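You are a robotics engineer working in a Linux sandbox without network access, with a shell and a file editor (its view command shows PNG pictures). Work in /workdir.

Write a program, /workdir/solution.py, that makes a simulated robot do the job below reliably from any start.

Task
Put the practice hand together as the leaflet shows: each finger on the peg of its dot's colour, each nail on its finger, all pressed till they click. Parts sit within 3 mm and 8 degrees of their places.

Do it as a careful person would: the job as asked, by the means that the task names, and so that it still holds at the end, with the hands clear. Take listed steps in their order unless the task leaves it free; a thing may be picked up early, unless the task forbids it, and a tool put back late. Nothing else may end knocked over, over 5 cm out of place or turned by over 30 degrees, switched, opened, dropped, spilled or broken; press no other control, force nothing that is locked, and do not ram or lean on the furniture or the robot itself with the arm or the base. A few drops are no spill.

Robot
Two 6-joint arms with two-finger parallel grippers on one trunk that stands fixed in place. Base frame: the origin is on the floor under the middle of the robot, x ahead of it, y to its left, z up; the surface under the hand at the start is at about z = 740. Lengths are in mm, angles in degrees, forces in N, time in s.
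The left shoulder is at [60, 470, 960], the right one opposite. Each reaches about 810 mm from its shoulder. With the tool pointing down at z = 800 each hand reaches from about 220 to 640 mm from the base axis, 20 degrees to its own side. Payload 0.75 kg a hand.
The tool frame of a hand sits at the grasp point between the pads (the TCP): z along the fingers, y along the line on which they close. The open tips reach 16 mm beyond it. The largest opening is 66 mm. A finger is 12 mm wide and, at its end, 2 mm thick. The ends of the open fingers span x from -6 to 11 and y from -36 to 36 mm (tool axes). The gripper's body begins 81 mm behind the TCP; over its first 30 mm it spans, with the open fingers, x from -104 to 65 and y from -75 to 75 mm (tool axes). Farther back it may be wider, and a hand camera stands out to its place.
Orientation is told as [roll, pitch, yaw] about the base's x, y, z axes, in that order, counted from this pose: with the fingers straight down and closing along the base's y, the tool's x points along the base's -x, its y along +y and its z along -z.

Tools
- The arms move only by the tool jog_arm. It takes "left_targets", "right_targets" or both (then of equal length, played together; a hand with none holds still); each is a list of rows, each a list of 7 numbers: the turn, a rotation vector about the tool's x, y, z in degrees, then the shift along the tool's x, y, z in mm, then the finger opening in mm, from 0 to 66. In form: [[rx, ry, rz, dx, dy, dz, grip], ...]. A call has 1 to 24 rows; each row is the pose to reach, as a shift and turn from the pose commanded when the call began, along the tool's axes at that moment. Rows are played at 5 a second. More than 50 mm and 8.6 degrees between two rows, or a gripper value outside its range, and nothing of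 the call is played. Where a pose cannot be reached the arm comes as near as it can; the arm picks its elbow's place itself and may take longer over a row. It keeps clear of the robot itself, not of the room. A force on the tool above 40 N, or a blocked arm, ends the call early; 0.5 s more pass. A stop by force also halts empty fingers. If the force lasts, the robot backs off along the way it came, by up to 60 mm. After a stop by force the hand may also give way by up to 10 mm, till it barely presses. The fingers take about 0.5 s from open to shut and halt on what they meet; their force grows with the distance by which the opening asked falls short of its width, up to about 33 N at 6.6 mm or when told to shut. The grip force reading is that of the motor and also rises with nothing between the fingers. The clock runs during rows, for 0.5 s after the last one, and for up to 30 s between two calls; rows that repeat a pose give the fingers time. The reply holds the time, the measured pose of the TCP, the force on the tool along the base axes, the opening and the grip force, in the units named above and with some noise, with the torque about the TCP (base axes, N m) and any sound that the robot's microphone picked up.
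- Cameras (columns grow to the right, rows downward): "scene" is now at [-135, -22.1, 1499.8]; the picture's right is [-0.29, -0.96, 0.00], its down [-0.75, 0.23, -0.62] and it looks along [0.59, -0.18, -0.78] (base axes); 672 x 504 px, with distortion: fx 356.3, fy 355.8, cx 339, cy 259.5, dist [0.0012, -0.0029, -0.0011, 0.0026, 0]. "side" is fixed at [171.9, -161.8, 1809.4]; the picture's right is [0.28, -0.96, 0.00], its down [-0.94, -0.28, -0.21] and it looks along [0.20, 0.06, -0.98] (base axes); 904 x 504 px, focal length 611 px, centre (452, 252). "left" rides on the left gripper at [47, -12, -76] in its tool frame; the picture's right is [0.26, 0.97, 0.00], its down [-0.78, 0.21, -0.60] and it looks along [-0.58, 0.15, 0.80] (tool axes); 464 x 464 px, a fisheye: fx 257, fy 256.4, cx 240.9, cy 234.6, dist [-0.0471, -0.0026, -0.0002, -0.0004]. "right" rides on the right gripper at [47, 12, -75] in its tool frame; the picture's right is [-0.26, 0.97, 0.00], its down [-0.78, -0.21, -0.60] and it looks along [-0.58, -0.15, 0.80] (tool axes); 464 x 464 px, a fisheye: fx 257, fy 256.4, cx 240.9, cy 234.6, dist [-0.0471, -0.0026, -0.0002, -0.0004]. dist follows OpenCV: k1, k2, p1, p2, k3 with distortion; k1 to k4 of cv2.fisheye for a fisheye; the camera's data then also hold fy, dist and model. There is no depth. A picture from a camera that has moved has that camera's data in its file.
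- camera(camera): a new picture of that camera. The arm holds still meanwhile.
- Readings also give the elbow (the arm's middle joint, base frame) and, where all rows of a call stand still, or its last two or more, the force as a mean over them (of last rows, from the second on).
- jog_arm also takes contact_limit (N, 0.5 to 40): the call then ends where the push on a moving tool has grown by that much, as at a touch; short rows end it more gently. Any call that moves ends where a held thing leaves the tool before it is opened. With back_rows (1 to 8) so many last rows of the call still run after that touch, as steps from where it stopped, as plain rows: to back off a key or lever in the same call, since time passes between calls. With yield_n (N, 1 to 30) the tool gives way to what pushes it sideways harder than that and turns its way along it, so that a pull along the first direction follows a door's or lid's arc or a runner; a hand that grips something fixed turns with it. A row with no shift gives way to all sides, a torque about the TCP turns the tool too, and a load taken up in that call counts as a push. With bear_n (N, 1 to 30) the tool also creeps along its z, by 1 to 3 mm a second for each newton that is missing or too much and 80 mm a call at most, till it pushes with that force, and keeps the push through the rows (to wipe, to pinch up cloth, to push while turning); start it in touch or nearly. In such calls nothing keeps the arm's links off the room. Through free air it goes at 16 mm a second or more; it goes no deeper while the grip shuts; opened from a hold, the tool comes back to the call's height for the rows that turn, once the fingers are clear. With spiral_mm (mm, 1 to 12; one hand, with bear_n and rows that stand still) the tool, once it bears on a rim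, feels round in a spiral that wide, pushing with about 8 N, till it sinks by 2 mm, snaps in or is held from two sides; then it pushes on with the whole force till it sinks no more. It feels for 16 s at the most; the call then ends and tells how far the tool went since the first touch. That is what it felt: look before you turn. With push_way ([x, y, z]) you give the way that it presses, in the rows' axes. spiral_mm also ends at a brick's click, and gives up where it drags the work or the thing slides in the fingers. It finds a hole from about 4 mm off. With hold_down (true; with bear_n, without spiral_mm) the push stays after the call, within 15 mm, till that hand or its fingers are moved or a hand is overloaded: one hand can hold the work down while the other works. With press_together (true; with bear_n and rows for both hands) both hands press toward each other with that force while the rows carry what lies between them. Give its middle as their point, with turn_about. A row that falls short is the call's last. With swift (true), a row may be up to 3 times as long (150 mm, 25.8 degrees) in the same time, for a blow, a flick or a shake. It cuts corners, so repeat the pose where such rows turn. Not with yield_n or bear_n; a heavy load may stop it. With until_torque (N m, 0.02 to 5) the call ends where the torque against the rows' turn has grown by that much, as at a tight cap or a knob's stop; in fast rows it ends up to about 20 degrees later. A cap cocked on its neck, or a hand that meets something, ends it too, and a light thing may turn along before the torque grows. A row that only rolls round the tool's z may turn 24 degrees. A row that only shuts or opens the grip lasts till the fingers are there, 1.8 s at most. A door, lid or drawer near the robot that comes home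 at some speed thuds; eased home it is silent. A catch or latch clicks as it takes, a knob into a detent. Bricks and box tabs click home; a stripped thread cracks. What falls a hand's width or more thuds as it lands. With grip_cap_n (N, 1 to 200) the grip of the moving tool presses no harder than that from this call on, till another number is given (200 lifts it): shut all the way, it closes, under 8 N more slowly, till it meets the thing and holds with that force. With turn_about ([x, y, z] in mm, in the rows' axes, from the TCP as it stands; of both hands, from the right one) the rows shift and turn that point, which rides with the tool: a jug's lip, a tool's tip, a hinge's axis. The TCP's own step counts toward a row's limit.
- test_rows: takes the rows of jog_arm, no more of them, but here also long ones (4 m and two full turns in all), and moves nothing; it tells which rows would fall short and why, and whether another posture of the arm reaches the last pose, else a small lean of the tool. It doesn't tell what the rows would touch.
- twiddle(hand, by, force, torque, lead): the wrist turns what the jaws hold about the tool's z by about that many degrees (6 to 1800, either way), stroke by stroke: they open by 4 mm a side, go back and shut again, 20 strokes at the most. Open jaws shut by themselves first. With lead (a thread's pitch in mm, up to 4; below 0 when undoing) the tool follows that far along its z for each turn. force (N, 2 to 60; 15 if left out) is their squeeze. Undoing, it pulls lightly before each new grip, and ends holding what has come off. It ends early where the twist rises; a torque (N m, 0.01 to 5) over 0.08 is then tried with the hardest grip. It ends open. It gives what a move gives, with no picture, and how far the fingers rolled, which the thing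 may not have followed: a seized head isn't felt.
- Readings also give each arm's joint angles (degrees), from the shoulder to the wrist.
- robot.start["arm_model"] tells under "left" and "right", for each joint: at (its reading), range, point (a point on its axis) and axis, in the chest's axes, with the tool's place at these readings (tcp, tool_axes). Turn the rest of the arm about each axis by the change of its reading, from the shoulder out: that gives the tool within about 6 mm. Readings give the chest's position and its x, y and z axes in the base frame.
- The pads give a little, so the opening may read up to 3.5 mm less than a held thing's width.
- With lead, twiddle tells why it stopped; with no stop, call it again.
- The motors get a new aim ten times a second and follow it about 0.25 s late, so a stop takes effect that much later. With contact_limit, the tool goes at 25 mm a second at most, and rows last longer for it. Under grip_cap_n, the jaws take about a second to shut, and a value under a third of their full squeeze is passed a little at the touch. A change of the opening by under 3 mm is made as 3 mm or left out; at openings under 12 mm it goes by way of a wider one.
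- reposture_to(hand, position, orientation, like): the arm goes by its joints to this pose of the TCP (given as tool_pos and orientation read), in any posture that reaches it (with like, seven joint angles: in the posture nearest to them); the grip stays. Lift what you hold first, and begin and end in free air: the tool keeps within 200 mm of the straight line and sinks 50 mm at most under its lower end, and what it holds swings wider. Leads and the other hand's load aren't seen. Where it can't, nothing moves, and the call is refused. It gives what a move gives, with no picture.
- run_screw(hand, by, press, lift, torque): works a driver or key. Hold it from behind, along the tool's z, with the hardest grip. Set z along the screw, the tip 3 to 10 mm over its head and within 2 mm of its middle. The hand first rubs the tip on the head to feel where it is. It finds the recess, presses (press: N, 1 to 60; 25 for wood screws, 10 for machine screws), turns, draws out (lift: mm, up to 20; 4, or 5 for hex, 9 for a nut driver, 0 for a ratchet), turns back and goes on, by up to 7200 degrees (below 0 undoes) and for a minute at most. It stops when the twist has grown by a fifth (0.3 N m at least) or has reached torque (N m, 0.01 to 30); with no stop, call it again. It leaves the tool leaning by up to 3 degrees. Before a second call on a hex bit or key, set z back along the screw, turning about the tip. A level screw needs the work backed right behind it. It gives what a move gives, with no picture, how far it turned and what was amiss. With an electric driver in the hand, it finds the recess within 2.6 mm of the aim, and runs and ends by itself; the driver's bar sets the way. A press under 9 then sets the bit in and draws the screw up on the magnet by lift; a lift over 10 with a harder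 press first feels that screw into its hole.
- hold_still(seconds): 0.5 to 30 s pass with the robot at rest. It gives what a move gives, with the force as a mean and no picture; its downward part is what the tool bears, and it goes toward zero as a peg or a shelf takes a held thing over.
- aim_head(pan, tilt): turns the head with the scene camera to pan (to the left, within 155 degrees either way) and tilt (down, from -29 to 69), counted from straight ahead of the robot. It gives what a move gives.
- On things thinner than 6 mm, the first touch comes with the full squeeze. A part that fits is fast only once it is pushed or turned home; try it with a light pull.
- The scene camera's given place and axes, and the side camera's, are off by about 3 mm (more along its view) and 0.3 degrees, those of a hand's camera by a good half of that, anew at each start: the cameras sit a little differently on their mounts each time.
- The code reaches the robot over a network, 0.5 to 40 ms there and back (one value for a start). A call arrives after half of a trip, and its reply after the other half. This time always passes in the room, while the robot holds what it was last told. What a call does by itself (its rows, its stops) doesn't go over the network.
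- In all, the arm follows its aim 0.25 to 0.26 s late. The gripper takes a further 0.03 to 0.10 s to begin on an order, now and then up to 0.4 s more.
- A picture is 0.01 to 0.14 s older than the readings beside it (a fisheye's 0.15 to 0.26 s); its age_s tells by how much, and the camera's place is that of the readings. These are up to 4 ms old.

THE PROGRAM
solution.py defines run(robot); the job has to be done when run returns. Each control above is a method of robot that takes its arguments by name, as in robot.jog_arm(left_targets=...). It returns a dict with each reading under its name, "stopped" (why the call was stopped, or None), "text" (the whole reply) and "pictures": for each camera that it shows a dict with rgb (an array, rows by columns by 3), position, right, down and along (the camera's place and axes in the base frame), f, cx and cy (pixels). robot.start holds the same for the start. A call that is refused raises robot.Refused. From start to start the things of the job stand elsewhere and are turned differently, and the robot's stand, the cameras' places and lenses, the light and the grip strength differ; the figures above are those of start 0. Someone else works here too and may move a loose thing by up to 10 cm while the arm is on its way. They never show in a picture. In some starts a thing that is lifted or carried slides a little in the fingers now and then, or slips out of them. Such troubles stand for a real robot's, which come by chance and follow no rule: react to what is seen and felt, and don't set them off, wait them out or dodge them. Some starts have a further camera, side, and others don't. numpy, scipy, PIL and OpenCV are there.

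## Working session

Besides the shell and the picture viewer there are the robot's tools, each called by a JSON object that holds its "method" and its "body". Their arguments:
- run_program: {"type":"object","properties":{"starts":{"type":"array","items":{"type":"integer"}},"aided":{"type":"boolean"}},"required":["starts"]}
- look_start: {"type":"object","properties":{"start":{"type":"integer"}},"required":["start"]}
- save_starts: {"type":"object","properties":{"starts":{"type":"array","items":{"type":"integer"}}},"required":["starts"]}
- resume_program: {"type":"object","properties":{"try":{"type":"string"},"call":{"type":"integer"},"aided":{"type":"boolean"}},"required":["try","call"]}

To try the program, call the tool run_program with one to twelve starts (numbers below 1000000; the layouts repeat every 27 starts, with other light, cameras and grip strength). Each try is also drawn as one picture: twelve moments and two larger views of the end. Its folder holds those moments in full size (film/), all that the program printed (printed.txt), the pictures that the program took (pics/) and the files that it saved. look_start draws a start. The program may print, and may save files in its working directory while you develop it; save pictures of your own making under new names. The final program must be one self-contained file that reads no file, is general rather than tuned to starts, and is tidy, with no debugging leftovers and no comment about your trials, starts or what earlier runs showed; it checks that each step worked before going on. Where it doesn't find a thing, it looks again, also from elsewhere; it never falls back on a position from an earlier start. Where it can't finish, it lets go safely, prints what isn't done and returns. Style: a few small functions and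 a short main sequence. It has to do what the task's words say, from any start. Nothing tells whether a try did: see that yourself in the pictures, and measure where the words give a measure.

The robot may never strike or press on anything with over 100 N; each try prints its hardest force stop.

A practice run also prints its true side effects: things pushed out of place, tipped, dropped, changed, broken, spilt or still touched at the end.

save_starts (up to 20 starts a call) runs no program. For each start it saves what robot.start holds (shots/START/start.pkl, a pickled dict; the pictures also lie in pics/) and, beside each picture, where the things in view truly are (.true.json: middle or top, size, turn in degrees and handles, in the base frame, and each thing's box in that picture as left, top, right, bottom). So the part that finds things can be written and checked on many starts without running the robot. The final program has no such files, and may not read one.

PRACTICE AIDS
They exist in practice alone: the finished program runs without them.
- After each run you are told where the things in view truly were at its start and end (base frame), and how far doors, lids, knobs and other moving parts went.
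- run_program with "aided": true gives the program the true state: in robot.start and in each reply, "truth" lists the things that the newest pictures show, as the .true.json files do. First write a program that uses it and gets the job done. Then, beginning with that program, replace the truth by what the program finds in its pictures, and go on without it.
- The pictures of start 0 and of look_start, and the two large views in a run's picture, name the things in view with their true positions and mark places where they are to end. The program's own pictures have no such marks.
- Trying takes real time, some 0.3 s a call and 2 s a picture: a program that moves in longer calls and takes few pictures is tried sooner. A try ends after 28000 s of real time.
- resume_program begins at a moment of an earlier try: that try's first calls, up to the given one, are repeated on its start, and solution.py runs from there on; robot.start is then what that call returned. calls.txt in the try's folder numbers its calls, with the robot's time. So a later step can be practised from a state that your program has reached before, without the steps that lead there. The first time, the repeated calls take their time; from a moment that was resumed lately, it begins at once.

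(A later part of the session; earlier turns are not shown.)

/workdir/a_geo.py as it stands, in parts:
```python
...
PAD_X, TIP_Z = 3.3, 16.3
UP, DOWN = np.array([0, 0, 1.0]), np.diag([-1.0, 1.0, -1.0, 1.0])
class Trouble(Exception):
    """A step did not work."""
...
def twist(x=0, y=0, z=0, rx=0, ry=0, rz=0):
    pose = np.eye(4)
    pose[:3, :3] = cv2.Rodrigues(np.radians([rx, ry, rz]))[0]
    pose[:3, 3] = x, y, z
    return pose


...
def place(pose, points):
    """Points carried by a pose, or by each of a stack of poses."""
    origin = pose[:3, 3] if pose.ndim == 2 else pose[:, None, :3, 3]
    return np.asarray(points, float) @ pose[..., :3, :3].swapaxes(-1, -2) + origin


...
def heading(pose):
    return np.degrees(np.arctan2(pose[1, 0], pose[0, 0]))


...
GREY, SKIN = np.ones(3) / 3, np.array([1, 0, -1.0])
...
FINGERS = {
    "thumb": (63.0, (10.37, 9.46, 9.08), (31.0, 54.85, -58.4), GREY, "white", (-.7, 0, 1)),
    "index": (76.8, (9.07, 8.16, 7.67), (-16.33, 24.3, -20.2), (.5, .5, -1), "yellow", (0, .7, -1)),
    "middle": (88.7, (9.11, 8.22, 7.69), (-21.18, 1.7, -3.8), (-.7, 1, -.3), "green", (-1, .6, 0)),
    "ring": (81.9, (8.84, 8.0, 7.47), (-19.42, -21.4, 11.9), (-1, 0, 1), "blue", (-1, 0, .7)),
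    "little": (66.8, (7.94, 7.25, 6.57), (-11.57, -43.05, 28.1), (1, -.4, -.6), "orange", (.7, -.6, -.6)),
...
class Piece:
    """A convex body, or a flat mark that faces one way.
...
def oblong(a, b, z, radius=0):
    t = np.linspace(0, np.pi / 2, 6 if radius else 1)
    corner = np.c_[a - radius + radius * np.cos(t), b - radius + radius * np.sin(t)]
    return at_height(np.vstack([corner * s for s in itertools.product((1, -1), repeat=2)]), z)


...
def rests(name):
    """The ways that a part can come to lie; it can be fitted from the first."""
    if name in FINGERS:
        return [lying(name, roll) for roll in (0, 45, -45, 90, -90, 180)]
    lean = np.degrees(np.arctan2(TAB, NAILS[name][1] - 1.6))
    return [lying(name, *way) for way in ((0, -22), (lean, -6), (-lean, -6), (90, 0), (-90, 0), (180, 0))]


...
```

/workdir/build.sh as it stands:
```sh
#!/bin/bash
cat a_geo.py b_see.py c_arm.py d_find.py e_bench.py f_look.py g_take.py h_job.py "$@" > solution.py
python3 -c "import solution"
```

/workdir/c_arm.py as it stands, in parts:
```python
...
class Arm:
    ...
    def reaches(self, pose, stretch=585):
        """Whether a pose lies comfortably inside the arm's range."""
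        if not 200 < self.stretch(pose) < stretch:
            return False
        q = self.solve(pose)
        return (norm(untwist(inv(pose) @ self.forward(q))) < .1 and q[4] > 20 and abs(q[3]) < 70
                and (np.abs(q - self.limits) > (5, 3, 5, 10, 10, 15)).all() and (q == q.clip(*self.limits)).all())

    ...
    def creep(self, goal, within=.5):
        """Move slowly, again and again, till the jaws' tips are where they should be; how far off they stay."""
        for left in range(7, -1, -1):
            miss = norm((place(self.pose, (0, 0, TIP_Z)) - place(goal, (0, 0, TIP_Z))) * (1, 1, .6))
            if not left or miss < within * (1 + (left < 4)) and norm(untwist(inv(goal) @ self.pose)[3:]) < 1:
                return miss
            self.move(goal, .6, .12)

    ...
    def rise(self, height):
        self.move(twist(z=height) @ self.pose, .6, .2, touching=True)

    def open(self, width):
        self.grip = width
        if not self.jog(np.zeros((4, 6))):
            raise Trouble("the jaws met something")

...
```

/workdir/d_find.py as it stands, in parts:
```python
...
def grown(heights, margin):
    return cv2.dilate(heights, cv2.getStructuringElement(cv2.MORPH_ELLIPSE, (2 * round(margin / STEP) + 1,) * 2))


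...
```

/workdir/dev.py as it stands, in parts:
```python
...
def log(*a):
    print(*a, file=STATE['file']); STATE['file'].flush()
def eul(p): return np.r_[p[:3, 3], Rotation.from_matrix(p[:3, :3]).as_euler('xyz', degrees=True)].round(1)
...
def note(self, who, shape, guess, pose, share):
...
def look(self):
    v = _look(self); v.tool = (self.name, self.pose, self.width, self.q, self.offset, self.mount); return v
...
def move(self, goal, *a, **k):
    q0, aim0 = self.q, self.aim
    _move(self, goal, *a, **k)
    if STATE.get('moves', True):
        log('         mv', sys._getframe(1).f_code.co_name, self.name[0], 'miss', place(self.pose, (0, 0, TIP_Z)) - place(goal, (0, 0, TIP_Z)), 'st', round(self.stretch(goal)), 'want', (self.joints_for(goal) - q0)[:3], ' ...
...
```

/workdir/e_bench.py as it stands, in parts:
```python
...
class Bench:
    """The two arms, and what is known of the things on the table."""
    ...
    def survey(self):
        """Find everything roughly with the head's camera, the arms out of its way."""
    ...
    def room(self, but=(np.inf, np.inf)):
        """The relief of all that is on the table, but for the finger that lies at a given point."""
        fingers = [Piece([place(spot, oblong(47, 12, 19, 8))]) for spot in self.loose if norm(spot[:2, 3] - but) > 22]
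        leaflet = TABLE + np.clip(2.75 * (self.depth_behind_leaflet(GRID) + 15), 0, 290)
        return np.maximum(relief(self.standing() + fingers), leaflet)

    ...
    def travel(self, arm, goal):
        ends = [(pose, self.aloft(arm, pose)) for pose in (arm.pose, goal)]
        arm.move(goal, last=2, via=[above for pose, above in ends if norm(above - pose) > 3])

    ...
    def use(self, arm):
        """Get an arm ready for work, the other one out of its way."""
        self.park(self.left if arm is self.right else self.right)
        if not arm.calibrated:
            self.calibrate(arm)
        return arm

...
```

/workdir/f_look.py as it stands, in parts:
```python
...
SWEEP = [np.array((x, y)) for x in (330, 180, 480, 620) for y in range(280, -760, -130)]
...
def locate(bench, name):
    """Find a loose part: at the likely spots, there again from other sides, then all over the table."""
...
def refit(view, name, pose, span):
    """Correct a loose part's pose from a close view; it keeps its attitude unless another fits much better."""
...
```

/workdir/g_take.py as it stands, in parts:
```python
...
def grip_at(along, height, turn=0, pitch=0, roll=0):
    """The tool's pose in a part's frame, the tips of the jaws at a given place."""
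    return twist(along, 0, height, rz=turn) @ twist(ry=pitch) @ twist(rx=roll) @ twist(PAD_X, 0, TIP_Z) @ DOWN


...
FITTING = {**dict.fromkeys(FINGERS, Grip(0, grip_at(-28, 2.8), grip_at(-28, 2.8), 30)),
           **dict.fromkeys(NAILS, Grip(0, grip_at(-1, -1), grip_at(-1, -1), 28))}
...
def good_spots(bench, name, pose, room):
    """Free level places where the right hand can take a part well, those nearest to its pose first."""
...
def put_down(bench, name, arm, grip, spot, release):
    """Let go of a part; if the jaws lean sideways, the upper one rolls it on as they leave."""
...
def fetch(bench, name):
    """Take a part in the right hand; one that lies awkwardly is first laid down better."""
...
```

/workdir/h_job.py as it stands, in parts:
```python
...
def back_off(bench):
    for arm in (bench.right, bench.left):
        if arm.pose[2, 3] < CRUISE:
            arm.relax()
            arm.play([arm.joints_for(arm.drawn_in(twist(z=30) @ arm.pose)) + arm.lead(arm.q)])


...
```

```bash
cd /workdir && for s in 1003 1007; do grep -E "PEEK|   at |TROUBLE|   width" runs/043_start$s/log.txt | cut -c1-170; done
```

```text
   at [ 254.8 -139.1  739.5    0.     0.   -67.2] [([235.0, -100.0, 748.0], -153.0, 0)]
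   width 17.5 off [-0.27 -0.01  0.43 -0.12 -0.1   0.17]
   PEEK held w 17.2 tool [ 366.5 -495.2  759.7  -49.2   11.6  -99.8] [([357.0, -462.0, 754.0], -169.0, 51)]
   PEEK open w 20.2 tool [ 365.6 -495.7  760.7  -49.5   11.5  -99.9] [([348.0, -462.0, 748.0], -175.0, 0)]
   PEEK drag w 21.2 tool [ 372.6 -495.1  761.4  -50.2   11.6  -99.9] [([348.0, -462.0, 748.0], -175.0, 0)]
   PEEK open w 25.2 tool [ 372.3 -494.8  762.9  -50.5   11.7 -100. ] [([348.0, -462.0, 748.0], -175.0, 0)]
   PEEK drag w 25.2 tool [ 382.5 -493.8  763.3  -50.8   11.8 -100. ] [([348.0, -462.0, 748.0], -175.0, 0)]
   PEEK gone w 25.2 tool [ 402.4 -500.4  781.6  -51.1   11.8  -99.9] [([348.0, -462.0, 748.0], -175.0, 0)]
   at [ 349.5 -504.8  739.9    0.     0.   -88.7] [([348.0, -462.0, 748.0], -175.0, 0)]
   width 15.8 off [ 0.   -1.19  0.82  0.09 -0.03 -0.32]
   PEEK held w 15.8 tool [ 366.8 -468.2  760.6  -48.3    0.1  -89.9] [([357.0, -462.0, 753.0], -173.0, 48)]
   PEEK open w 19.8 tool [ 367.1 -468.4  760.5  -48.2   -0.1  -90.1] [([355.0, -461.0, 752.0], -175.0, 39)]
   PEEK drag w 20.0 tool [ 374.9 -468.2  760.9  -48.8   -0.1  -90. ] [([362.0, -461.0, 752.0], -174.0, 42)]
   PEEK open w 23.8 tool [ 373.8 -468.4  762.4  -49.2   -0.1  -90. ] [([352.0, -463.0, 748.0], -177.0, 0)]
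   PEEK drag w 23.8 tool [ 383.7 -468.4  762.9  -49.3   -0.   -89.9] [([352.0, -463.0, 748.0], -177.0, 0)]
   PEEK gone w 23.8 tool [ 404.4 -468.9  781.1  -49.9   -0.   -89.7] [([352.0, -463.0, 748.0], -177.0, 0)]
   at [ 352.1 -505.6  739.7    0.     0.   -90.7] [([352.0, -463.0, 748.0], -177.0, 0)]
   width 15.8 off [ 0.08 -0.41  0.16  0.18  0.12 -0.39]
   PEEK held w 15.8 tool [ 366.6 -467.7  760.2  -48.3    0.1  -90.1] [([357.0, -461.0, 753.0], -173.0, 49)]
   PEEK open w 19.5 tool [ 366.7 -468.   760.2  -48.3    0.1  -90.1] [([355.0, -461.0, 752.0], -175.0, 39)]
   PEEK drag w 20.0 tool [ 374.1 -468.2  760.7  -48.8    0.1  -90. ] [([361.0, -461.0, 752.0], -175.0, 44)]
   PEEK open w 23.8 tool [ 373.3 -468.2  763.   -49.1    0.2  -89.9] [([354.0, -462.0, 748.0], -175.0, 0)]
   PEEK drag w 23.8 tool [ 383.5 -468.4  762.1  -49.2    0.2  -89.9] [([354.0, -462.0, 748.0], -175.0, 0)]
   PEEK gone w 23.8 tool [ 404.5 -468.5  782.2  -49.5    0.2  -89.7] [([354.0, -462.0, 748.0], -175.0, 0)]
   at [ 356.  -504.8  739.8    0.     0.   -89. ] [([354.0, -462.0, 748.0], -175.0, 0)]
   width 15.8 off [-0.21 -0.21  0.23 -0.01 -0.04 -0.04]
   PEEK held w 15.8 tool [ 367.1 -467.5  760.9  -48.1    0.1  -89.9] [([358.0, -461.0, 754.0], -174.0, 48)]
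   PEEK open w 20.0 tool [ 367.5 -467.6  760.7  -48.    -0.1  -90.1] [([355.0, -461.0, 752.0], -174.0, 35)]
   PEEK drag w 20.0 tool [ 375.3 -467.6  761.4  -48.5   -0.1  -90.1] [([362.0, -461.0, 752.0], -174.0, 41)]
   PEEK open w 23.8 tool [ 374.8 -467.8  764.   -48.8   -0.2  -90. ] [([356.0, -462.0, 748.0], -173.0, 0)]
   PEEK drag w 23.8 tool [ 385.1 -468.3  764.6  -48.8   -0.3  -90. ] [([356.0, -462.0, 748.0], -173.0, 0)]
   PEEK gone w 23.8 tool [ 406.9 -468.   782.9  -49.2   -0.3  -89.9] [([356.0, -462.0, 748.0], -173.0, 0)]
   at [ 359.5 -504.9  739.8    0.     0.   -86.7] [([356.0, -462.0, 748.0], -173.0, 0)]
   width 15.8 off [ 0.06  0.96  0.   -0.    0.14 -0.39]
   PEEK held w 15.8 tool [ 368.1 -460.8  759.8   48.3   -0.2   89.9] [([359.0, -462.0, 753.0], -173.0, 49)]
   PEEK open w 19.0 tool [ 368.1 -460.9  760.1   48.3   -0.1   90. ] [([353.0, -462.0, 748.0], -173.0, 0)]
   PEEK drag w 19.5 tool [ 374.9 -460.6  760.3   49.2    0.    89.9] [([353.0, -462.0, 748.0], -173.0, 0)]
   PEEK open w 23.8 tool [ 373.6 -460.5  762.3   49.9   -0.    89.9] [([353.0, -462.0, 748.0], -173.0, 0)]
   PEEK drag w 23.5 tool [ 383.7 -460.7  762.    50.8    0.    89.9] [([353.0, -462.0, 748.0], -173.0, 0)]
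   PEEK gone w 23.8 tool [ 405.1 -460.6  781.    51.5    0.2   89.5] [([353.0, -462.0, 748.0], -173.0, 0)]
   at [ 356.1 -505.1  739.7    0.     0.   -86.9] [([353.0, -462.0, 748.0], -173.0, 0)]
   width 15.8 off [-0.28  0.19  0.07  0.01 -0.11 -0.39]
   PEEK held w 15.8 tool [ 367.6 -467.9  760.5  -47.8    0.1  -90. ] [([358.0, -462.0, 753.0], -173.0, 48)]
   PEEK open w 19.5 tool [ 366.6 -468.   760.5  -48.3    0.1  -90. ] [([352.0, -462.0, 748.0], -173.0, 0)]
   PEEK drag w 19.8 tool [ 375.4 -468.   760.5  -48.6    0.1  -90. ] [([352.0, -462.0, 748.0], -173.0, 0)]
   PEEK open w 23.8 tool [ 373.9 -468.1  762.6  -49.3    0.2  -89.9] [([352.0, -462.0, 748.0], -173.0, 0)]
   PEEK drag w 23.8 tool [ 385.  -468.1  762.5  -49.7    0.1  -89.8] [([352.0, -462.0, 748.0], -173.0, 0)]
   PEEK gone w 23.8 tool [ 405.8 -468.1  781.5  -50.     0.1  -89.7] [([352.0, -462.0, 748.0], -173.0, 0)]
   at [ 355.1 -504.7  739.7    0.     0.   -86.7] [([352.0, -462.0, 748.0], -173.0, 0)]
   width 15.8 off [ 0.35 -0.37  0.25  0.02 -0.09  0.4 ]
   PEEK held w 15.8 tool [ 367.4 -467.7  760.6  -48.     0.2  -90. ] [([359.0, -461.0, 753.0], -174.0, 48)]
   PEEK open w 19.8 tool [ 367.8 -468.   760.6  -47.9    0.1  -89.9] [([353.0, -462.0, 748.0], -172.0, 0)]
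   PEEK drag w 19.8 tool [ 376.  -468.1  760.6  -48.1    0.   -89.9] [([353.0, -462.0, 748.0], -172.0, 0)]
   PEEK open w 23.8 tool [ 375.3 -468.2  762.4  -48.5    0.3  -89.6] [([353.0, -462.0, 748.0], -172.0, 0)]
   PEEK drag w 23.5 tool [ 386.6 -467.9  761.9  -49.1    0.5  -89.6] [([353.0, -462.0, 748.0], -172.0, 0)]
   PEEK gone w 23.8 tool [ 408.9 -468.2  781.1  -49.3    0.5  -89.4] [([353.0, -462.0, 748.0], -172.0, 0)]
   at [ 356.2 -504.9  739.8    0.     0.   -86.1] [([353.0, -462.0, 748.0], -172.0, 0)]
   width 15.8 off [ 0.1   0.7  -0.7   0.05  0.21  0.27]
   PEEK held w 15.8 tool [ 367.5 -467.7  761.   -48.1    0.1  -90.1] [([359.0, -462.0, 754.0], -174.0, 48)]
   PEEK open w 19.8 tool [ 367.9 -467.5  760.8  -48.    -0.1  -90.4] [([352.0, -461.0, 748.0], -173.0, 0)]
   PEEK drag w 19.8 tool [ 377.2 -467.2  760.8  -48.6    0.2  -90.2] [([352.0, -461.0, 748.0], -173.0, 0)]
   PEEK open w 23.8 tool [ 375.8 -467.3  761.9  -49.1    0.4  -90. ] [([352.0, -461.0, 748.0], -173.0, 0)]
   PEEK drag w 23.8 tool [ 385.6 -467.4  762.4  -49.3    0.4  -90. ] [([352.0, -461.0, 748.0], -173.0, 0)]
   PEEK gone w 23.8 tool [ 406.6 -468.1  782.7  -49.8    0.5  -89.9] [([352.0, -461.0, 748.0], -173.0, 0)]
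   at [ 278.3   -6.4  740.     0.     0.  -168.5] [([316.0, 6.0, 748.0], 106.0, 0)]
   width 15.7 off [-0.01  1.22  0.89 -0.23  0.04 -0.05]
   PEEK held w 15.7 tool [ 326.9 -427.3  760.8  -48.     0.1  -89.9] [([315.0, -421.0, 754.0], -174.0, 48)]
   PEEK open w 19.7 tool [ 327.9 -427.4  760.   -47.8    0.   -90. ] [([317.0, -420.0, 752.0], -174.0, 56)]
   PEEK drag w 19.4 tool [ 334.4 -427.   760.7  -48.4   -0.1  -90. ] [([320.0, -420.0, 752.0], -170.0, 69)]
   PEEK open w 23.2 tool [ 333.4 -427.   763.3  -48.9   -0.2  -90.1] [([320.0, -420.0, 752.0], -171.0, 66)]
   PEEK drag w 23.0 tool [ 342.1 -426.8  764.9  -49.7   -0.5  -90.2] [([324.0, -420.0, 749.0], -90.0, 90)]
   PEEK gone w 23.7 tool [ 363.6 -427.6  784.8  -50.2   -0.7  -90.1] [([324.0, -420.0, 749.0], -90.0, 90)]
   at [ 319.  -465.4  748.2  -82.5    1.1  -89.5] [([324.0, -420.0, 749.0], -90.0, 90)]
   at [ 319.  -465.4  748.2  -82.5    1.1  -89.5] [([324.0, -420.0, 749.0], -90.0, 90)]
   width 15.0 off [ 0.21  0.94 -0.16 -0.22 -0.08 -0.21]
   PEEK held w 15.0 tool [ 328.3 -420.4  760.9   47.5    0.7   90.9] [([318.0, -420.0, 755.0], -3.0, 138)]
   PEEK open w 19.3 tool [ 327.7 -421.1  760.6   47.8    0.5   91. ] [([313.0, -419.0, 751.0], -3.0, 120)]
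   PEEK drag w 19.0 tool [ 336.1 -422.2  760.9   48.2    0.6   91. ] [([312.0, -420.0, 749.0], -89.0, 90)]
   PEEK open w 23.0 tool [ 335.  -422.1  763.1   48.8    0.7   91. ] [([312.0, -420.0, 749.0], -89.0, 90)]
   PEEK drag w 23.0 tool [ 344.9 -422.7  763.9   49.3    0.9   91. ] [([312.0, -420.0, 749.0], -89.0, 90)]
   PEEK gone w 23.0 tool [ 366.5 -423.   784.2   49.8    1.    90.9] [([312.0, -420.0, 749.0], -89.0, 90)]
   at [ 307.8 -464.4  748.3  -83.     1.3  -88.6] [([312.0, -420.0, 749.0], -89.0, 90)]
   at [ 307.8 -464.4  748.3  -83.     1.3  -88.6] [([312.0, -420.0, 749.0], -89.0, 90)]
   width 15.1 off [-0.39 -0.18 -0.43 -0.11 -0.15 -0.23]
   PEEK held w 15.0 tool [ 326.7 -421.2  760.4   48.2    0.9   90.9] [([316.0, -420.0, 754.0], -3.0, 138)]
   PEEK open w 19.2 tool [ 326.6 -421.   760.5   48.3    0.9   91. ] [([312.0, -419.0, 752.0], -3.0, 126)]
   PEEK drag w 19.0 tool [ 335.4 -421.1  759.6   48.6    0.9   91.1] [([321.0, -419.0, 748.0], 0.0, 169)]
   PEEK open w 23.0 tool [ 335.3 -421.2  761.1   48.8    1.    91.1] [([321.0, -419.0, 748.0], -1.0, 175)]
   PEEK drag w 22.8 tool [ 345.  -421.3  760.7   49.5    1.2   91.2] [([320.0, -419.0, 748.0], -2.0, 176)]
   PEEK gone w 23.0 tool [ 368.3 -420.8  780.9   49.8    1.4   91. ] [([320.0, -419.0, 748.0], -2.0, 176)]
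   at [ 324.1 -463.4  756.6 -172.9   -0.8  -87.8] [([320.0, -419.0, 748.0], -2.0, 176)]
   at [ 324.1 -463.4  756.6 -172.9   -0.8  -87.8] [([320.0, -419.0, 748.0], -2.0, 176)]
   width 15.8 off [ 0.12 -1.11  0.21  0.28  0.05  0.13]
   PEEK held w 15.7 tool [ 328.  -427.8  760.4  -48.     0.5  -90.6] [([318.0, -422.0, 754.0], -5.0, 133)]
   PEEK open w 19.7 tool [ 327.8 -427.8  760.2  -48.2    0.5  -90.6] [([310.0, -420.0, 748.0], -4.0, 176)]
   PEEK drag w 19.7 tool [ 336.1 -428.1  760.1  -48.6    0.5  -90.5] [([310.0, -420.0, 748.0], -4.0, 176)]
   PEEK open w 23.7 tool [ 334.8 -428.6  761.5  -49.     0.3  -90.5] [([310.0, -420.0, 748.0], -4.0, 176)]
   PEEK drag w 23.4 tool [ 344.6 -427.8  762.   -49.6    0.3  -90.3] [([310.0, -420.0, 748.0], -4.0, 176)]
   PEEK gone w 23.7 tool [ 366.9 -428.1  782.   -50.     0.2  -90.4] [([310.0, -420.0, 748.0], -4.0, 176)]
   at [ 314.4 -464.5  757.7  180.     0.   -88.9] [([310.0, -420.0, 748.0], -4.0, 176)]
   at [ 314.4 -464.5  757.7  180.     0.   -88.9] [([310.0, -420.0, 748.0], -4.0, 176)]
   width 15.8 off [-0.8  -0.47 -0.02 -0.01 -0.11 -0.21]
   PEEK held w 15.8 tool [ 329.  -421.2  761.6   47.9    0.3   89.8] [([317.0, -420.0, 753.0], -7.0, 130)]
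   PEEK open w 19.8 tool [ 329.  -421.2  761.3   48.     0.2   89.9] [([310.0, -419.0, 748.0], -2.0, 176)]
   PEEK drag w 19.8 tool [ 337.6 -422.   760.4   48.4    0.3   89.9] [([310.0, -419.0, 748.0], -2.0, 176)]
   PEEK open w 23.8 tool [ 336.2 -422.6  762.3   48.9    0.6   89.8] [([310.0, -419.0, 748.0], -2.0, 176)]
   PEEK drag w 23.8 tool [ 346.7 -423.3  761.8   49.4    0.8   89.8] [([310.0, -419.0, 748.0], -2.0, 176)]
   PEEK gone w 23.8 tool [ 368.3 -423.8  781.2   49.8    1.    89.8] [([310.0, -419.0, 748.0], -2.0, 176)]
   at [ 313.7 -463.   757.3 -172.7   -1.5  -87.7] [([310.0, -419.0, 748.0], -2.0, 176)]
   at [ 313.7 -463.   757.3 -172.7   -1.5  -87.7] [([310.0, -419.0, 748.0], -2.0, 176)]
   width 15.8 off [ 0.17 -0.23  0.35  0.07  0.03  0.08]
   PEEK held w 15.8 tool [ 328.8 -428.1  760.3  -47.9    0.8  -91.2] [([319.0, -422.0, 754.0], -5.0, 134)]
   PEEK open w 19.8 tool [ 328.7 -428.2  760.1  -47.9    0.7  -91.3] [([312.0, -421.0, 748.0], -6.0, 176)]
   PEEK drag w 19.8 tool [ 337.1 -428.6  760.3  -48.4    0.4  -91.1] [([312.0, -421.0, 748.0], -6.0, 176)]
   PEEK open w 23.8 tool [ 336.7 -428.9  761.7  -48.8    0.2  -91.1] [([312.0, -421.0, 748.0], -6.0, 176)]
   PEEK drag w 23.8 tool [ 347.1 -429.5  762.3  -49.4    0.2  -90.9] [([312.0, -421.0, 748.0], -6.0, 176)]
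   PEEK gone w 23.8 tool [ 369.1 -430.5  782.7  -49.8    0.1  -91. ] [([312.0, -421.0, 748.0], -6.0, 176)]
   at [ 311.7 -464.8  757.2 -173.    -1.2  -92.2] [([312.0, -421.0, 748.0], -6.0, 176)]
   at [ 311.7 -464.8  757.2 -173.    -1.2  -92.2] [([312.0, -421.0, 748.0], -6.0, 176)]
   width 15.8 off [ 0.34 -0.79  0.03  0.12 -0.06  0.13]
   PEEK held w 15.8 tool [ 328.9 -428.3  760.6  -48.     0.7  -91. ] [([319.0, -422.0, 754.0], -6.0, 133)]
   PEEK open w 19.8 tool [ 328.8 -428.3  760.9  -48.1    0.6  -91. ] [([312.0, -420.0, 748.0], -5.0, 176)]
   PEEK drag w 19.8 tool [ 337.3 -428.4  760.2  -48.5    0.6  -90.8] [([312.0, -420.0, 748.0], -5.0, 176)]
   PEEK open w 23.8 tool [ 336.9 -428.6  761.2  -48.8    0.4  -90.9] [([312.0, -420.0, 748.0], -5.0, 176)]
   PEEK drag w 23.5 tool [ 346.5 -428.4  760.9  -49.5    0.5  -90.6] [([312.0, -420.0, 748.0], -5.0, 176)]
   PEEK gone w 23.8 tool [ 367.8 -428.4  779.8  -49.8    0.4  -90.8] [([312.0, -420.0, 748.0], -5.0, 176)]
   at [ 313.4 -464.1  757.2 -172.6   -1.2  -90.5] [([312.0, -420.0, 748.0], -5.0, 176)]
   at [ 313.4 -464.1  757.2 -172.6   -1.2  -90.5] [([312.0, -420.0, 748.0], -5.0, 176)]
   width 15.8 off [ 0.1  -0.64 -0.31  0.11  0.08 -0.01]
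   PEEK held w 15.8 tool [ 328.9 -428.1  760.7  -48.     0.6  -90.9] [([319.0, -422.0, 755.0], -6.0, 134)]
   PEEK open w 19.8 tool [ 328.9 -428.1  760.5  -47.9    0.5  -90.9] [([311.0, -421.0, 748.0], -3.0, 176)]
   PEEK drag w 19.8 tool [ 336.1 -428.4  760.9  -48.4    0.6  -90.8] [([311.0, -421.0, 748.0], -3.0, 176)]
   PEEK open w 23.8 tool [ 336.  -428.8  763.6  -48.7    0.4  -90.9] [([311.0, -421.0, 748.0], -3.0, 176)]
   PEEK drag w 23.8 tool [ 346.8 -429.9  763.9  -49.2    0.3  -90.8] [([311.0, -421.0, 748.0], -3.0, 176)]
   PEEK gone w 23.8 tool [ 367.8 -430.8  783.9  -49.8    0.2  -90.9] [([311.0, -421.0, 748.0], -3.0, 176)]
```

```bash
cd /workdir && cat > z10.py <<'EOF'
def peek(arm, name, tag):
    v = arm.look(); note(v, tag, [Piece([oblong(3, 3, 0)], GREY)], arm.pose, arm.pose, 0)
    log('   PEEK', tag, 'F', arm.force, 'tool', eul(arm.pose @ twist(-PAD_X * -1, 0, TIP_Z) @ DOWN), [(t['centre'], t['yaw'], t['tilt']) for t in STATE.get('truth', []) if name in t['name']])
def roll_over(bench, name, pose, way, depth, drag, turn, ahead):
    arm = bench.use(bench.right)
    def tools(pose):
        axis = twist(*place(pose, (-.45 * FINGERS[name][0], 0, 8)), rz=heading(pose))
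        for t in (turn, turn + 180):
            start = axis @ twist(y=way * ahead) @ grip_at(0, 8.3, t)
            end = axis @ twist(y=way * (ahead + drag)) @ grip_at(0, 8.3 - depth, t)
            if arm.reaches(start) and arm.reaches(end): return start, end
        raise Trouble('reach')
    start, end = tools(pose)
    arm.grip = 30
    bench.travel(arm, twist(z=30) @ start)
    pose = refit(arm.look(), name, pose, 10)
    start, end = tools(pose)
    arm.open(0)
    arm.creep(twist(z=4) @ start, .7)
    arm.move(twist(z=-depth) @ start, .3, .15, touching=True)
    peek(arm, name, 'down')
    arm.move(end, .5, .3, touching=True)
    peek(arm, name, 'drag')
    arm.rise(20)
    peek(arm, name, 'gone')
    bench.last_seen[name] = place(end, (0, 0, 0))[:2]
def main(robot):
    del SWEEP[2:]
    bench = Bench(robot); bench.survey(); arm = bench.right
    rng = np.random.default_rng(int(robot.start['right_tool_pos'][0] * 10))
    name = list(FINGERS)[rng.integers(5)]
    fetch(bench, name)
    spot = next(s for s in good_spots(bench, name, twist(330, -430, rz=rng.uniform(-60, 60)), grown(bench.room(), 30)) if arm.reaches(s @ rests(name)[0] @ FITTING[name].open))
    put_down(bench, name, arm, FITTING[name], spot, twist(z=.5) @ spot @ rests(name)[0] @ FITTING[name].open)
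    for k, (depth, drag, turn, ahead) in enumerate([(3, 28, 90, -4)] * 4 + [(3, 24, 0, -2)] * 4 + [(6, 28, 90, -4)] * 4):
        try:
            pose = locate(bench, name)
            log('VARIANT', depth, drag, turn, ahead)
            roll_over(bench, name, pose, 1 if k % 8 < 4 else -1, depth, drag, turn, ahead)
        except Trouble as t:
            back_off(bench); bench.survey()
EOF
./build.sh dev.py z10.py
```

```text
(no output)
```

{"method": "run_program", "body": {"starts": [1003,1002], "aided": true}}

```text
start 1003: the program ran to its end; ended at 397 s after 213 calls; force stops 0; side effects: none; picture: runs/044_start1003/film.png
truly, at the start (base frame, mm): practice thumb middle [284.0, 144.0, 748.0], turned 180.0 degrees; red false nail middle [282.0, -490.0, 768.0], turned -39.0 degrees; practice index finger middle [477.0, 283.0, 748.0], turned -57.0 degrees; pink false nail middle [295.0, -372.0, 768.0], turned -77.0 degrees; practice middle finger middle [235.0, -100.0, 748.0], turned -153.0 degrees; white false nail middle [285.0, -451.0, 768.0], turned -93.0 degrees; practice ring finger middle [422.0, 98.0, 748.0], turned 115.0 degrees; purple false nail middle [276.0, -530.0, 768.0], turned -109.0 degrees; practice little finger middle [435.0, -21.0, 748.0], turned 99.0 degrees; teal false nail middle [291.0, -410.0, 768.0], turned -125.0 degrees; practice hand base middle [420.0, -200.0, 766.0], turned -90.0 degrees; practice hand leaflet middle [696.0, -95.0, 873.0], turned -100.0 degrees; nail holder middle [291.0, -451.0, 755.0], turned -97.0 degrees
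truly, at the end (base frame, mm): practice thumb middle [284.0, 144.0, 748.0], turned 180.0 degrees; red false nail middle [282.0, -490.0, 768.0], turned -39.0 degrees; practice index finger middle [477.0, 283.0, 748.0], turned -57.0 degrees; pink false nail middle [295.0, -372.0, 768.0], turned -77.0 degrees; practice middle finger middle [576.0, -408.0, 748.0], turned -166.0 degrees; white false nail middle [285.0, -451.0, 768.0], turned -93.0 degrees; practice ring finger middle [422.0, 98.0, 748.0], turned 115.0 degrees; purple false nail middle [276.0, -530.0, 768.0], turned -109.0 degrees; practice little finger middle [435.0, -21.0, 748.0], turned 99.0 degrees; teal false nail middle [291.0, -410.0, 768.0], turned -125.0 degrees; practice hand base middle [420.0, -200.0, 766.0], turned -90.0 degrees; nail holder middle [291.0, -451.0, 755.0], turned -97.0 degrees; practice hand leaflet middle [696.0, -95.0, 873.0], turned -100.0 degrees

start 1002: the program ran to its end; ended at 372 s after 197 calls; force stops 0; side effects: none; picture: runs/044_start1002/film.png
truly, at the start (base frame, mm): practice thumb middle [520.0, -171.0, 748.0], turned -174.0 degrees; red false nail middle [495.0, -725.0, 768.0], turned -27.0 degrees; practice index finger middle [579.0, 145.0, 748.0], turned 145.0 degrees; pink false nail middle [484.0, -607.0, 768.0], turned -65.0 degrees; practice middle finger middle [356.0, 58.0, 748.0], turned -153.0 degrees; white false nail middle [491.0, -687.0, 768.0], turned -81.0 degrees; practice ring finger middle [403.0, -65.0, 748.0], turned 79.0 degrees; purple false nail middle [498.0, -765.0, 768.0], turned -97.0 degrees; practice little finger middle [559.0, -51.0, 748.0], turned 120.0 degrees; teal false nail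 middle [488.0, -646.0, 768.0], turned -113.0 degrees; practice hand base middle [470.0, -350.0, 766.0], turned -90.0 degrees
truly, at the end (base frame, mm): practice thumb middle [520.0, -171.0, 748.0], turned -174.0 degrees; red false nail middle [495.0, -725.0, 768.0], turned -27.0 degrees; practice index finger middle [579.0, 145.0, 748.0], turned 145.0 degrees; pink false nail middle [484.0, -607.0, 768.0], turned -65.0 degrees; practice middle finger middle [356.0, 58.0, 748.0], turned -153.0 degrees; white false nail middle [491.0, -687.0, 768.0], turned -81.0 degrees; practice ring finger middle [395.0, -493.0, 748.0], turned -127.0 degrees; purple false nail middle [498.0, -765.0, 768.0], turned -97.0 degrees; practice little finger middle [559.0, -51.0, 748.0], turned 120.0 degrees; teal false nail middle [488.0, -646.0, 768.0], turned -113.0 degrees; practice hand base middle [477.0, -346.0, 766.0], turned -89.0 degrees; nail holder middle [496.0, -686.0, 755.0], turned -85.0 degrees; practice hand leaflet middle [772.0, -462.0, 873.0], turned -101.0 degrees
```

```bash
cd /workdir && for s in 1003 1002; do grep -E "PEEK|   at |TROUBLE|   width|VARIANT|Error" runs/044_start$s/log.txt | uniq | cut -c1-170; done
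```

```text
   at [ 254.9 -139.1  739.8    0.     0.   -67.3] [([235.0, -100.0, 748.0], -153.0, 0)]
   width 17.0 off [-0.61 -0.07  0.04  0.17 -0.13  0.2 ]
   at [300.9 -62.3 740.3   0.    0.  -28.6] [([260.0, -42.0, 748.0], -114.0, 0)]
   width 17.2 off [ 0.78  0.14 -0.31 -0.06  0.08  0.34]
   at [ 381.9 -464.6  740.3    0.     0.   -90.1] [([381.0, -422.0, 748.0], -176.0, 0)]
VARIANT 3 28 90 -4
   PEEK down F [-6.2 -1.7 13.9] tool [ 376.5 -424.7  755.9    0.     0.3    0.1] [([381.0, -422.0, 748.0], -176.0, 0)]
   PEEK drag F [-5.6 -0.2  9.2] tool [ 405.1 -423.9  756.2    0.1   -0.     0.5] [([409.0, -421.0, 748.0], -174.0, 0)]
   PEEK gone F [ 0.9  0.7 -3.2] tool [ 407.1 -424.   776.8    0.3   -0.5    0.6] [([410.0, -421.0, 748.0], -174.0, 0)]
   at [ 412.6 -464.3  739.9    0.     0.   -87.8] [([410.0, -421.0, 748.0], -174.0, 0)]
VARIANT 3 28 90 -4
   PEEK down F [-4.4 -0.7  7.2] tool [ 407.7 -424.8  756.4    0.1   -0.1    2.6] [([410.0, -421.0, 748.0], -174.0, 0)]
   PEEK drag F [-5.2 -0.7  7.6] tool [ 435.3 -423.9  756.4   -0.1    0.1    2.2] [([434.0, -420.0, 748.0], -173.0, 0)]
   PEEK gone F [ 1.7  0.9 -3. ] tool [ 435.9 -424.2  776.9    0.    -0.3    2.3] [([434.0, -420.0, 748.0], -173.0, 0)]
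   at [ 436.9 -462.9  740.2    0.     0.   -87.5] [([434.0, -420.0, 748.0], -173.0, 0)]
VARIANT 3 28 90 -4
   PEEK down F [-1.3  0.   7.8] tool [ 431.9 -422.8  756.5    0.     0.     2.6] [([435.0, -420.0, 748.0], -173.0, 0)]
   PEEK drag F [-4.8 -1.1  3.9] tool [ 459.9 -422.3  756.7    0.1   -0.1    2.9] [([460.0, -419.0, 748.0], -173.0, 0)]
   PEEK gone F [ 0.1 -0.3 -3. ] tool [ 460.  -421.9  777.3    0.3   -0.1    3.1] [([461.0, -419.0, 748.0], -173.0, 0)]
   at [ 463.5 -462.6  740.1    0.     0.   -87.1] [([461.0, -419.0, 748.0], -173.0, 0)]
VARIANT 3 28 90 -4
   PEEK down F [-3.  -0.9  8.2] tool [ 458.1 -422.5  756.5    0.1    0.     2.7] [([460.0, -419.0, 748.0], -173.0, 0)]
   PEEK drag F [-4.4 -0.6  0.6] tool [ 485.7 -421.6  754.3    0.1    0.3    2.9] [([462.0, -420.0, 748.0], -173.0, 0)]
   PEEK gone F [ 0.3 -0.7 -3.4] tool [ 487.1 -421.8  775.     0.2    0.4    3.1] [([462.0, -420.0, 748.0], -173.0, 0)]
   at [ 466.2 -462.9  739.9    0.     0.   -87.1] [([462.0, -420.0, 748.0], -173.0, 0)]
VARIANT 3 24 0 -2
   PEEK down F [-3.7 -0.1 11.5] tool [ 465.1 -422.2  756.6   -0.4    0.2  -87. ] [([463.0, -420.0, 748.0], -173.0, 0)]
   PEEK drag F [ 3.4  0.8 -2.9] tool [ 442.8 -424.4  754.3   -0.     0.2  -87.1] [([462.0, -420.0, 748.0], -173.0, 0)]
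   PEEK gone F [ 0.9  0.3 -3.6] tool [ 443.5 -423.5  775.8    0.3    0.4  -87. ] [([462.0, -420.0, 748.0], -173.0, 0)]
   at [ 465.9 -462.7  739.9    0.     0.   -87. ] [([462.0, -420.0, 748.0], -173.0, 0)]
VARIANT 3 24 0 -2
   PEEK down F [-2.6 -0.4  7.7] tool [ 465.7 -422.9  756.5   -0.1   -0.1  -87.1] [([462.0, -420.0, 748.0], -173.0, 0)]
   PEEK drag F [ 3.8 -0.1 -2.1] tool [ 442.3 -423.7  754.7   -0.     0.2  -87.4] [([459.0, -420.0, 748.0], -174.0, 0)]
   PEEK gone F [ 1.1  0.2 -3.1] tool [ 443.  -423.5  775.3    0.1    0.5  -87.3] [([459.0, -420.0, 748.0], -174.0, 0)]
   at [ 461.7 -463.7  740.2    0.     0.   -87.7] [([459.0, -420.0, 748.0], -174.0, 0)]
VARIANT 3 24 0 -2
   PEEK down F [0.6 0.4 6.3] tool [ 463.6 -422.5  756.3    0.3    0.1  -88.1] [([460.0, -420.0, 748.0], -173.0, 0)]
   PEEK drag F [ 3.6  1.1 -1.7] tool [ 440.1 -424.3  754.9    0.1    0.2  -88.3] [([454.0, -421.0, 748.0], -174.0, 0)]
   PEEK gone F [ 0.6  0.  -2.9] tool [ 441.5 -423.8  775.1    0.4    0.3  -88.2] [([454.0, -421.0, 748.0], -174.0, 0)]
   at [ 456.2 -464.5  740.2    0.     0.   -88.2] [([454.0, -421.0, 748.0], -174.0, 0)]
VARIANT 3 24 0 -2
   PEEK down F [-2.5 -0.6 11.4] tool [ 458.2 -424.1  756.7    0.2    0.   -88.2] [([456.0, -421.0, 748.0], -174.0, 0)]
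   PEEK drag F [ 3.9  0.3 -1.6] tool [ 435.9 -424.   754.7    0.2   -0.1  -88.4] [([461.0, -421.0, 748.0], -168.0, 0)]
   PEEK gone F [ 0.2 -0.6 -2.1] tool [ 436.3 -423.8  774.8    0.2    0.1  -88.3] [([461.0, -421.0, 748.0], -168.0, 0)]
   at [ 467.7 -463.9  740.2    0.     0.   -82.3] [([461.0, -421.0, 748.0], -168.0, 0)]
VARIANT 6 28 90 -4
   PEEK down F [-6.6 -1.8 12.8] tool [ 460.2 -424.2  756.4    0.    -0.4    8. ] [([463.0, -421.0, 748.0], -168.0, 0)]
   PEEK drag F [-5.9 -1.1 11. ] tool [ 489.2 -421.   756.4    0.1   -0.4    7.9] [([490.0, -418.0, 748.0], -168.0, 0)]
   PEEK gone F [ 2.  -0.8 -2.6] tool [ 492.3 -420.6  778.2    0.2   -0.7    8. ] [([490.0, -418.0, 748.0], -168.0, 0)]
   at [ 497.8 -460.7  739.9    0.     0.   -81.9] [([490.0, -418.0, 748.0], -168.0, 0)]
VARIANT 6 28 90 -4
   PEEK down F [-6.1 -0.8 14.5] tool [ 489.2 -422.   756.4    0.    -0.2    8.2] [([492.0, -418.0, 748.0], -168.0, 0)]
   PEEK drag F [-7.3 -1.1  8.8] tool [ 518.9 -418.3  756.6    0.    -0.8    8.2] [([519.0, -415.0, 748.0], -167.0, 0)]
   PEEK gone F [ 0.8  0.5 -2.4] tool [ 519.6 -417.7  778.    -0.    -0.8    8.2] [([520.0, -415.0, 748.0], -167.0, 0)]
   at [ 528.  -457.5  740.     0.     0.   -81.4] [([520.0, -415.0, 748.0], -167.0, 0)]
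VARIANT 6 28 90 -4
   PEEK down F [-6.2 -0.2 11. ] tool [ 518.1 -417.5  756.4    0.1   -0.1    8.6] [([521.0, -414.0, 748.0], -167.0, 0)]
   PEEK drag F [-7.3 -0.4  8.3] tool [ 548.9 -414.3  756.9   -0.    -0.3    8.6] [([548.0, -412.0, 748.0], -167.0, 0)]
   PEEK gone F [ 0.1  0.  -3.4] tool [ 549.6 -414.1  777.6    0.    -0.3    8.8] [([548.0, -412.0, 748.0], -167.0, 0)]
   at [ 555.6 -454.7  740.2    0.     0.   -80.9] [([548.0, -412.0, 748.0], -167.0, 0)]
VARIANT 6 28 90 -4
   PEEK down F [-4.1 -0.4 12.9] tool [ 547.1 -416.5  756.6   -0.1   -0.2    9.2] [([549.0, -412.0, 748.0], -167.0, 0)]
   PEEK drag F [-7.8 -1.2  7.2] tool [ 576.1 -411.8  756.9    0.1   -0.5    9. ] [([575.0, -408.0, 748.0], -166.0, 0)]
   PEEK gone F [ 0.6 -0.1 -2.7] tool [ 577.  -411.4  776.1    0.2   -0.3    9. ] [([576.0, -408.0, 748.0], -166.0, 0)]
   at [ 362.2  -67.5  740.8    0.     0.  -179.2] [([403.0, -65.0, 748.0], 79.0, 0)]
   width 16.8 off [ 0.01 -0.63 -0.68  0.12  0.09 -0.11]
   at [ 299.  -535.4  739.9    0.     0.   -60. ] [([287.0, -498.0, 748.0], -161.0, 0)]
VARIANT 3 28 90 -4
   PEEK down F [-6.2 -1.2 20.7] tool [ 276.4 -505.8  755.3    0.4    0.    30.2] [([287.0, -498.0, 748.0], -161.0, 0)]
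   PEEK drag F [-8.7 -3.2 21.4] tool [ 299.5 -494.6  755.3    0.1    0.2   29.7] [([310.0, -487.0, 748.0], -161.0, 0)]
   PEEK gone F [ 0.1  0.3 -2.8] tool [ 299.6 -494.2  775.4    0.3    0.2   29.7] [([311.0, -486.0, 748.0], -161.0, 0)]
   at [ 323.5 -524.1  740.3    0.     0.   -59.4] [([311.0, -486.0, 748.0], -161.0, 0)]
VARIANT 3 28 90 -4
   PEEK down F [-7.4 -0.1 19.5] tool [ 301.  -494.6  755.4   -0.1    0.1   31.3] [([311.0, -486.0, 748.0], -161.0, 0)]
   PEEK drag F [-7.5 -2.3 21. ] tool [ 323.3 -482.4  755.3    0.3    0.1   30.3] [([333.0, -474.0, 748.0], -161.0, 0)]
   PEEK gone F [-0.4 -0.2 -2.8] tool [ 322.9 -482.5  774.4    0.7    0.4   30.7] [([334.0, -474.0, 748.0], -161.0, 0)]
   at [ 346.7 -512.1  740.2    0.     0.   -60.1] [([334.0, -474.0, 748.0], -161.0, 0)]
VARIANT 3 28 90 -4
   PEEK down F [-4.3  0.6 11.2] tool [ 326.2 -481.   755.7   -0.1   -0.3   30.1] [([334.0, -474.0, 748.0], -161.0, 0)]
   PEEK drag F [-18.7  -7.5  28.2] tool [ 336.7 -478.2  755.1    0.7    1.9   29. ] [([343.0, -472.0, 748.0], -161.0, 0)]
   PEEK gone F [-0.2 -0.4 -3.5] tool [ 335.9 -478.2  774.5    0.7    1.7   29.4] [([344.0, -472.0, 748.0], -160.0, 0)]
   at [ 356.8 -509.7  740.7    0.     0.   -59.1] [([344.0, -472.0, 748.0], -160.0, 0)]
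VARIANT 3 28 90 -4
   PEEK down F [-1.6 -0.3 13.1] tool [ 334.6 -479.8  755.5    0.1   -0.1   31.3] [([344.0, -472.0, 748.0], -160.0, 0)]
   PEEK drag F [-16.6  -6.7  25.6] tool [ 349.2 -476.3  755.2    0.6    1.6   30. ] [([352.0, -472.0, 748.0], -153.0, 0)]
   PEEK gone F [ 0.3 -0.4 -2.3] tool [ 347.9 -476.3  774.1    0.7    1.8   30.1] [([352.0, -472.0, 748.0], -153.0, 0)]
   at [ 369.2 -507.3  740.6    0.     0.   -51.7] [([352.0, -472.0, 748.0], -153.0, 0)]
VARIANT 3 24 0 -2
   PEEK down F [-5.4  0.  17.9] tool [ 347.9 -477.4  755.4    0.1    0.   -51.4] [([352.0, -472.0, 748.0], -153.0, 0)]
   PEEK drag F [3.5 0.4 1.9] tool [ 332.4 -491.4  755.8    0.6   -0.5  -51.1] [([338.0, -486.0, 748.0], -154.0, 0)]
   PEEK gone F [-0.6  0.  -3. ] tool [ 332.1 -492.1  775.3    0.8   -0.3  -51. ] [([337.0, -486.0, 748.0], -154.0, 0)]
   at [ 354.1 -522.   740.     0.     0.   -52.8] [([337.0, -486.0, 748.0], -154.0, 0)]
VARIANT 3 24 0 -2
   PEEK down F [-8.4  0.4 22.5] tool [ 332.2 -491.8  755.7   -0.2    0.   -52.9] [([338.0, -486.0, 748.0], -154.0, 0)]
   PEEK drag F [3.4 1.4 5.9] tool [ 319.6 -504.4  755.5    1.    -0.7  -52.3] [([327.0, -498.0, 748.0], -157.0, 0)]
   PEEK gone F [ 0.  -0.7 -3.1] tool [ 319.3 -504.7  775.4    0.9   -0.8  -52.5] [([327.0, -499.0, 748.0], -157.0, 0)]
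   at [ 341.8 -534.9  740.2    0.     0.   -55.1] [([327.0, -499.0, 748.0], -157.0, 0)]
VARIANT 3 24 0 -2
   PEEK down F [-7.5  1.3 21. ] tool [ 322.9 -503.4  755.5    0.2    0.1  -55.2] [([328.0, -499.0, 748.0], -157.0, 0)]
   PEEK drag F [ 0.3  1.6 10.7] tool [ 307.9 -518.1  755.7    0.7   -0.9  -54.8] [([317.0, -512.0, 748.0], -158.0, 0)]
   PEEK gone F [ 1.6 -0.4 -2. ] tool [ 308.9 -518.1  775.9    0.7   -0.9  -54.5] [([316.0, -513.0, 748.0], -158.0, 0)]
   at [ 330.5 -550.1  739.7    0.     0.   -56.2] [([316.0, -513.0, 748.0], -158.0, 0)]
VARIANT 3 24 0 -2
   PEEK down F [-7.3  1.9 22.7] tool [ 310.8 -518.1  755.    -0.2    0.   -56.3] [([317.0, -513.0, 748.0], -158.0, 0)]
   PEEK drag F [4.1 1.3 5.8] tool [ 297.9 -531.   755.8    0.8   -0.8  -55.8] [([305.0, -525.0, 748.0], -158.0, 0)]
   PEEK gone F [-1.  -0.7 -3. ] tool [ 297.8 -531.3  776.     0.7   -0.5  -55.7] [([305.0, -526.0, 748.0], -158.0, 0)]
   at [ 318.6 -563.4  740.1    0.     0.   -56.8] [([305.0, -526.0, 748.0], -158.0, 0)]
VARIANT 6 28 90 -4
   PEEK down F [-8.7 -0.1 33.9] tool [ 295.2 -535.1  755.1   -0.3   -0.    33.3] [([305.0, -526.0, 748.0], -158.0, 0)]
   PEEK drag F [-8.1 -3.1 26.5] tool [ 319.9 -524.4  755.    -0.3   -0.3   32.5] [([330.0, -516.0, 748.0], -159.0, 0)]
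   PEEK gone F [-0.3 -0.6 -2.9] tool [ 319.5 -524.8  774.7   -0.3   -0.1   32.6] [([330.0, -516.0, 748.0], -159.0, 0)]
   at [ 344.5 -553.9  739.8    0.     0.   -57. ] [([330.0, -516.0, 748.0], -159.0, 0)]
VARIANT 6 28 90 -4
   PEEK down F [-7.4  1.2 27.3] tool [ 320.5 -525.2  755.2   -0.1   -0.    33.2] [([331.0, -516.0, 748.0], -158.0, 0)]
   PEEK drag F [-10.5  -3.   23.4] tool [ 344.  -516.5  754.9   -0.3   -0.5   32.3] [([354.0, -508.0, 748.0], -159.0, 0)]
   PEEK gone F [-0.2  0.6 -3.2] tool [ 344.3 -516.7  773.9   -0.1   -0.3   32.4] [([355.0, -508.0, 748.0], -159.0, 0)]
   at [ 368.7 -545.1  740.1    0.     0.   -57.2] [([355.0, -508.0, 748.0], -159.0, 0)]
VARIANT 6 28 90 -4
   PEEK down F [-5.6  0.6 27.6] tool [ 346.7 -516.2  755.     0.1   -0.3   33.5] [([356.0, -508.0, 748.0], -158.0, 0)]
   PEEK drag F [-9.9 -3.2 21.6] tool [ 367.7 -508.6  755.3   -0.2   -0.    32.9] [([376.0, -501.0, 748.0], -152.0, 0)]
   PEEK gone F [ 1.6  0.9 -2.3] tool [ 367.3 -508.7  774.6    0.1   -0.    33.3] [([377.0, -500.0, 748.0], -151.0, 0)]
   at [ 394.6 -534.4  740.     0.     0.   -49.9] [([377.0, -500.0, 748.0], -151.0, 0)]
VARIANT 6 28 90 -4
   PEEK down F [-6.7  0.1 23.7] tool [ 368.4 -509.4  755.2    0.    -0.3   40.2] [([377.0, -500.0, 748.0], -151.0, 0)]
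   PEEK drag F [-10.3  -4.3  21.7] tool [ 388.  -499.6  755.2   -0.2    0.2   39.7] [([394.0, -494.0, 748.0], -128.0, 0)]
   PEEK gone F [ 1.3 -1.  -2.9] tool [ 389.2 -499.4  774.8   -0.    -0.1   40.1] [([395.0, -493.0, 748.0], -127.0, 0)]
```

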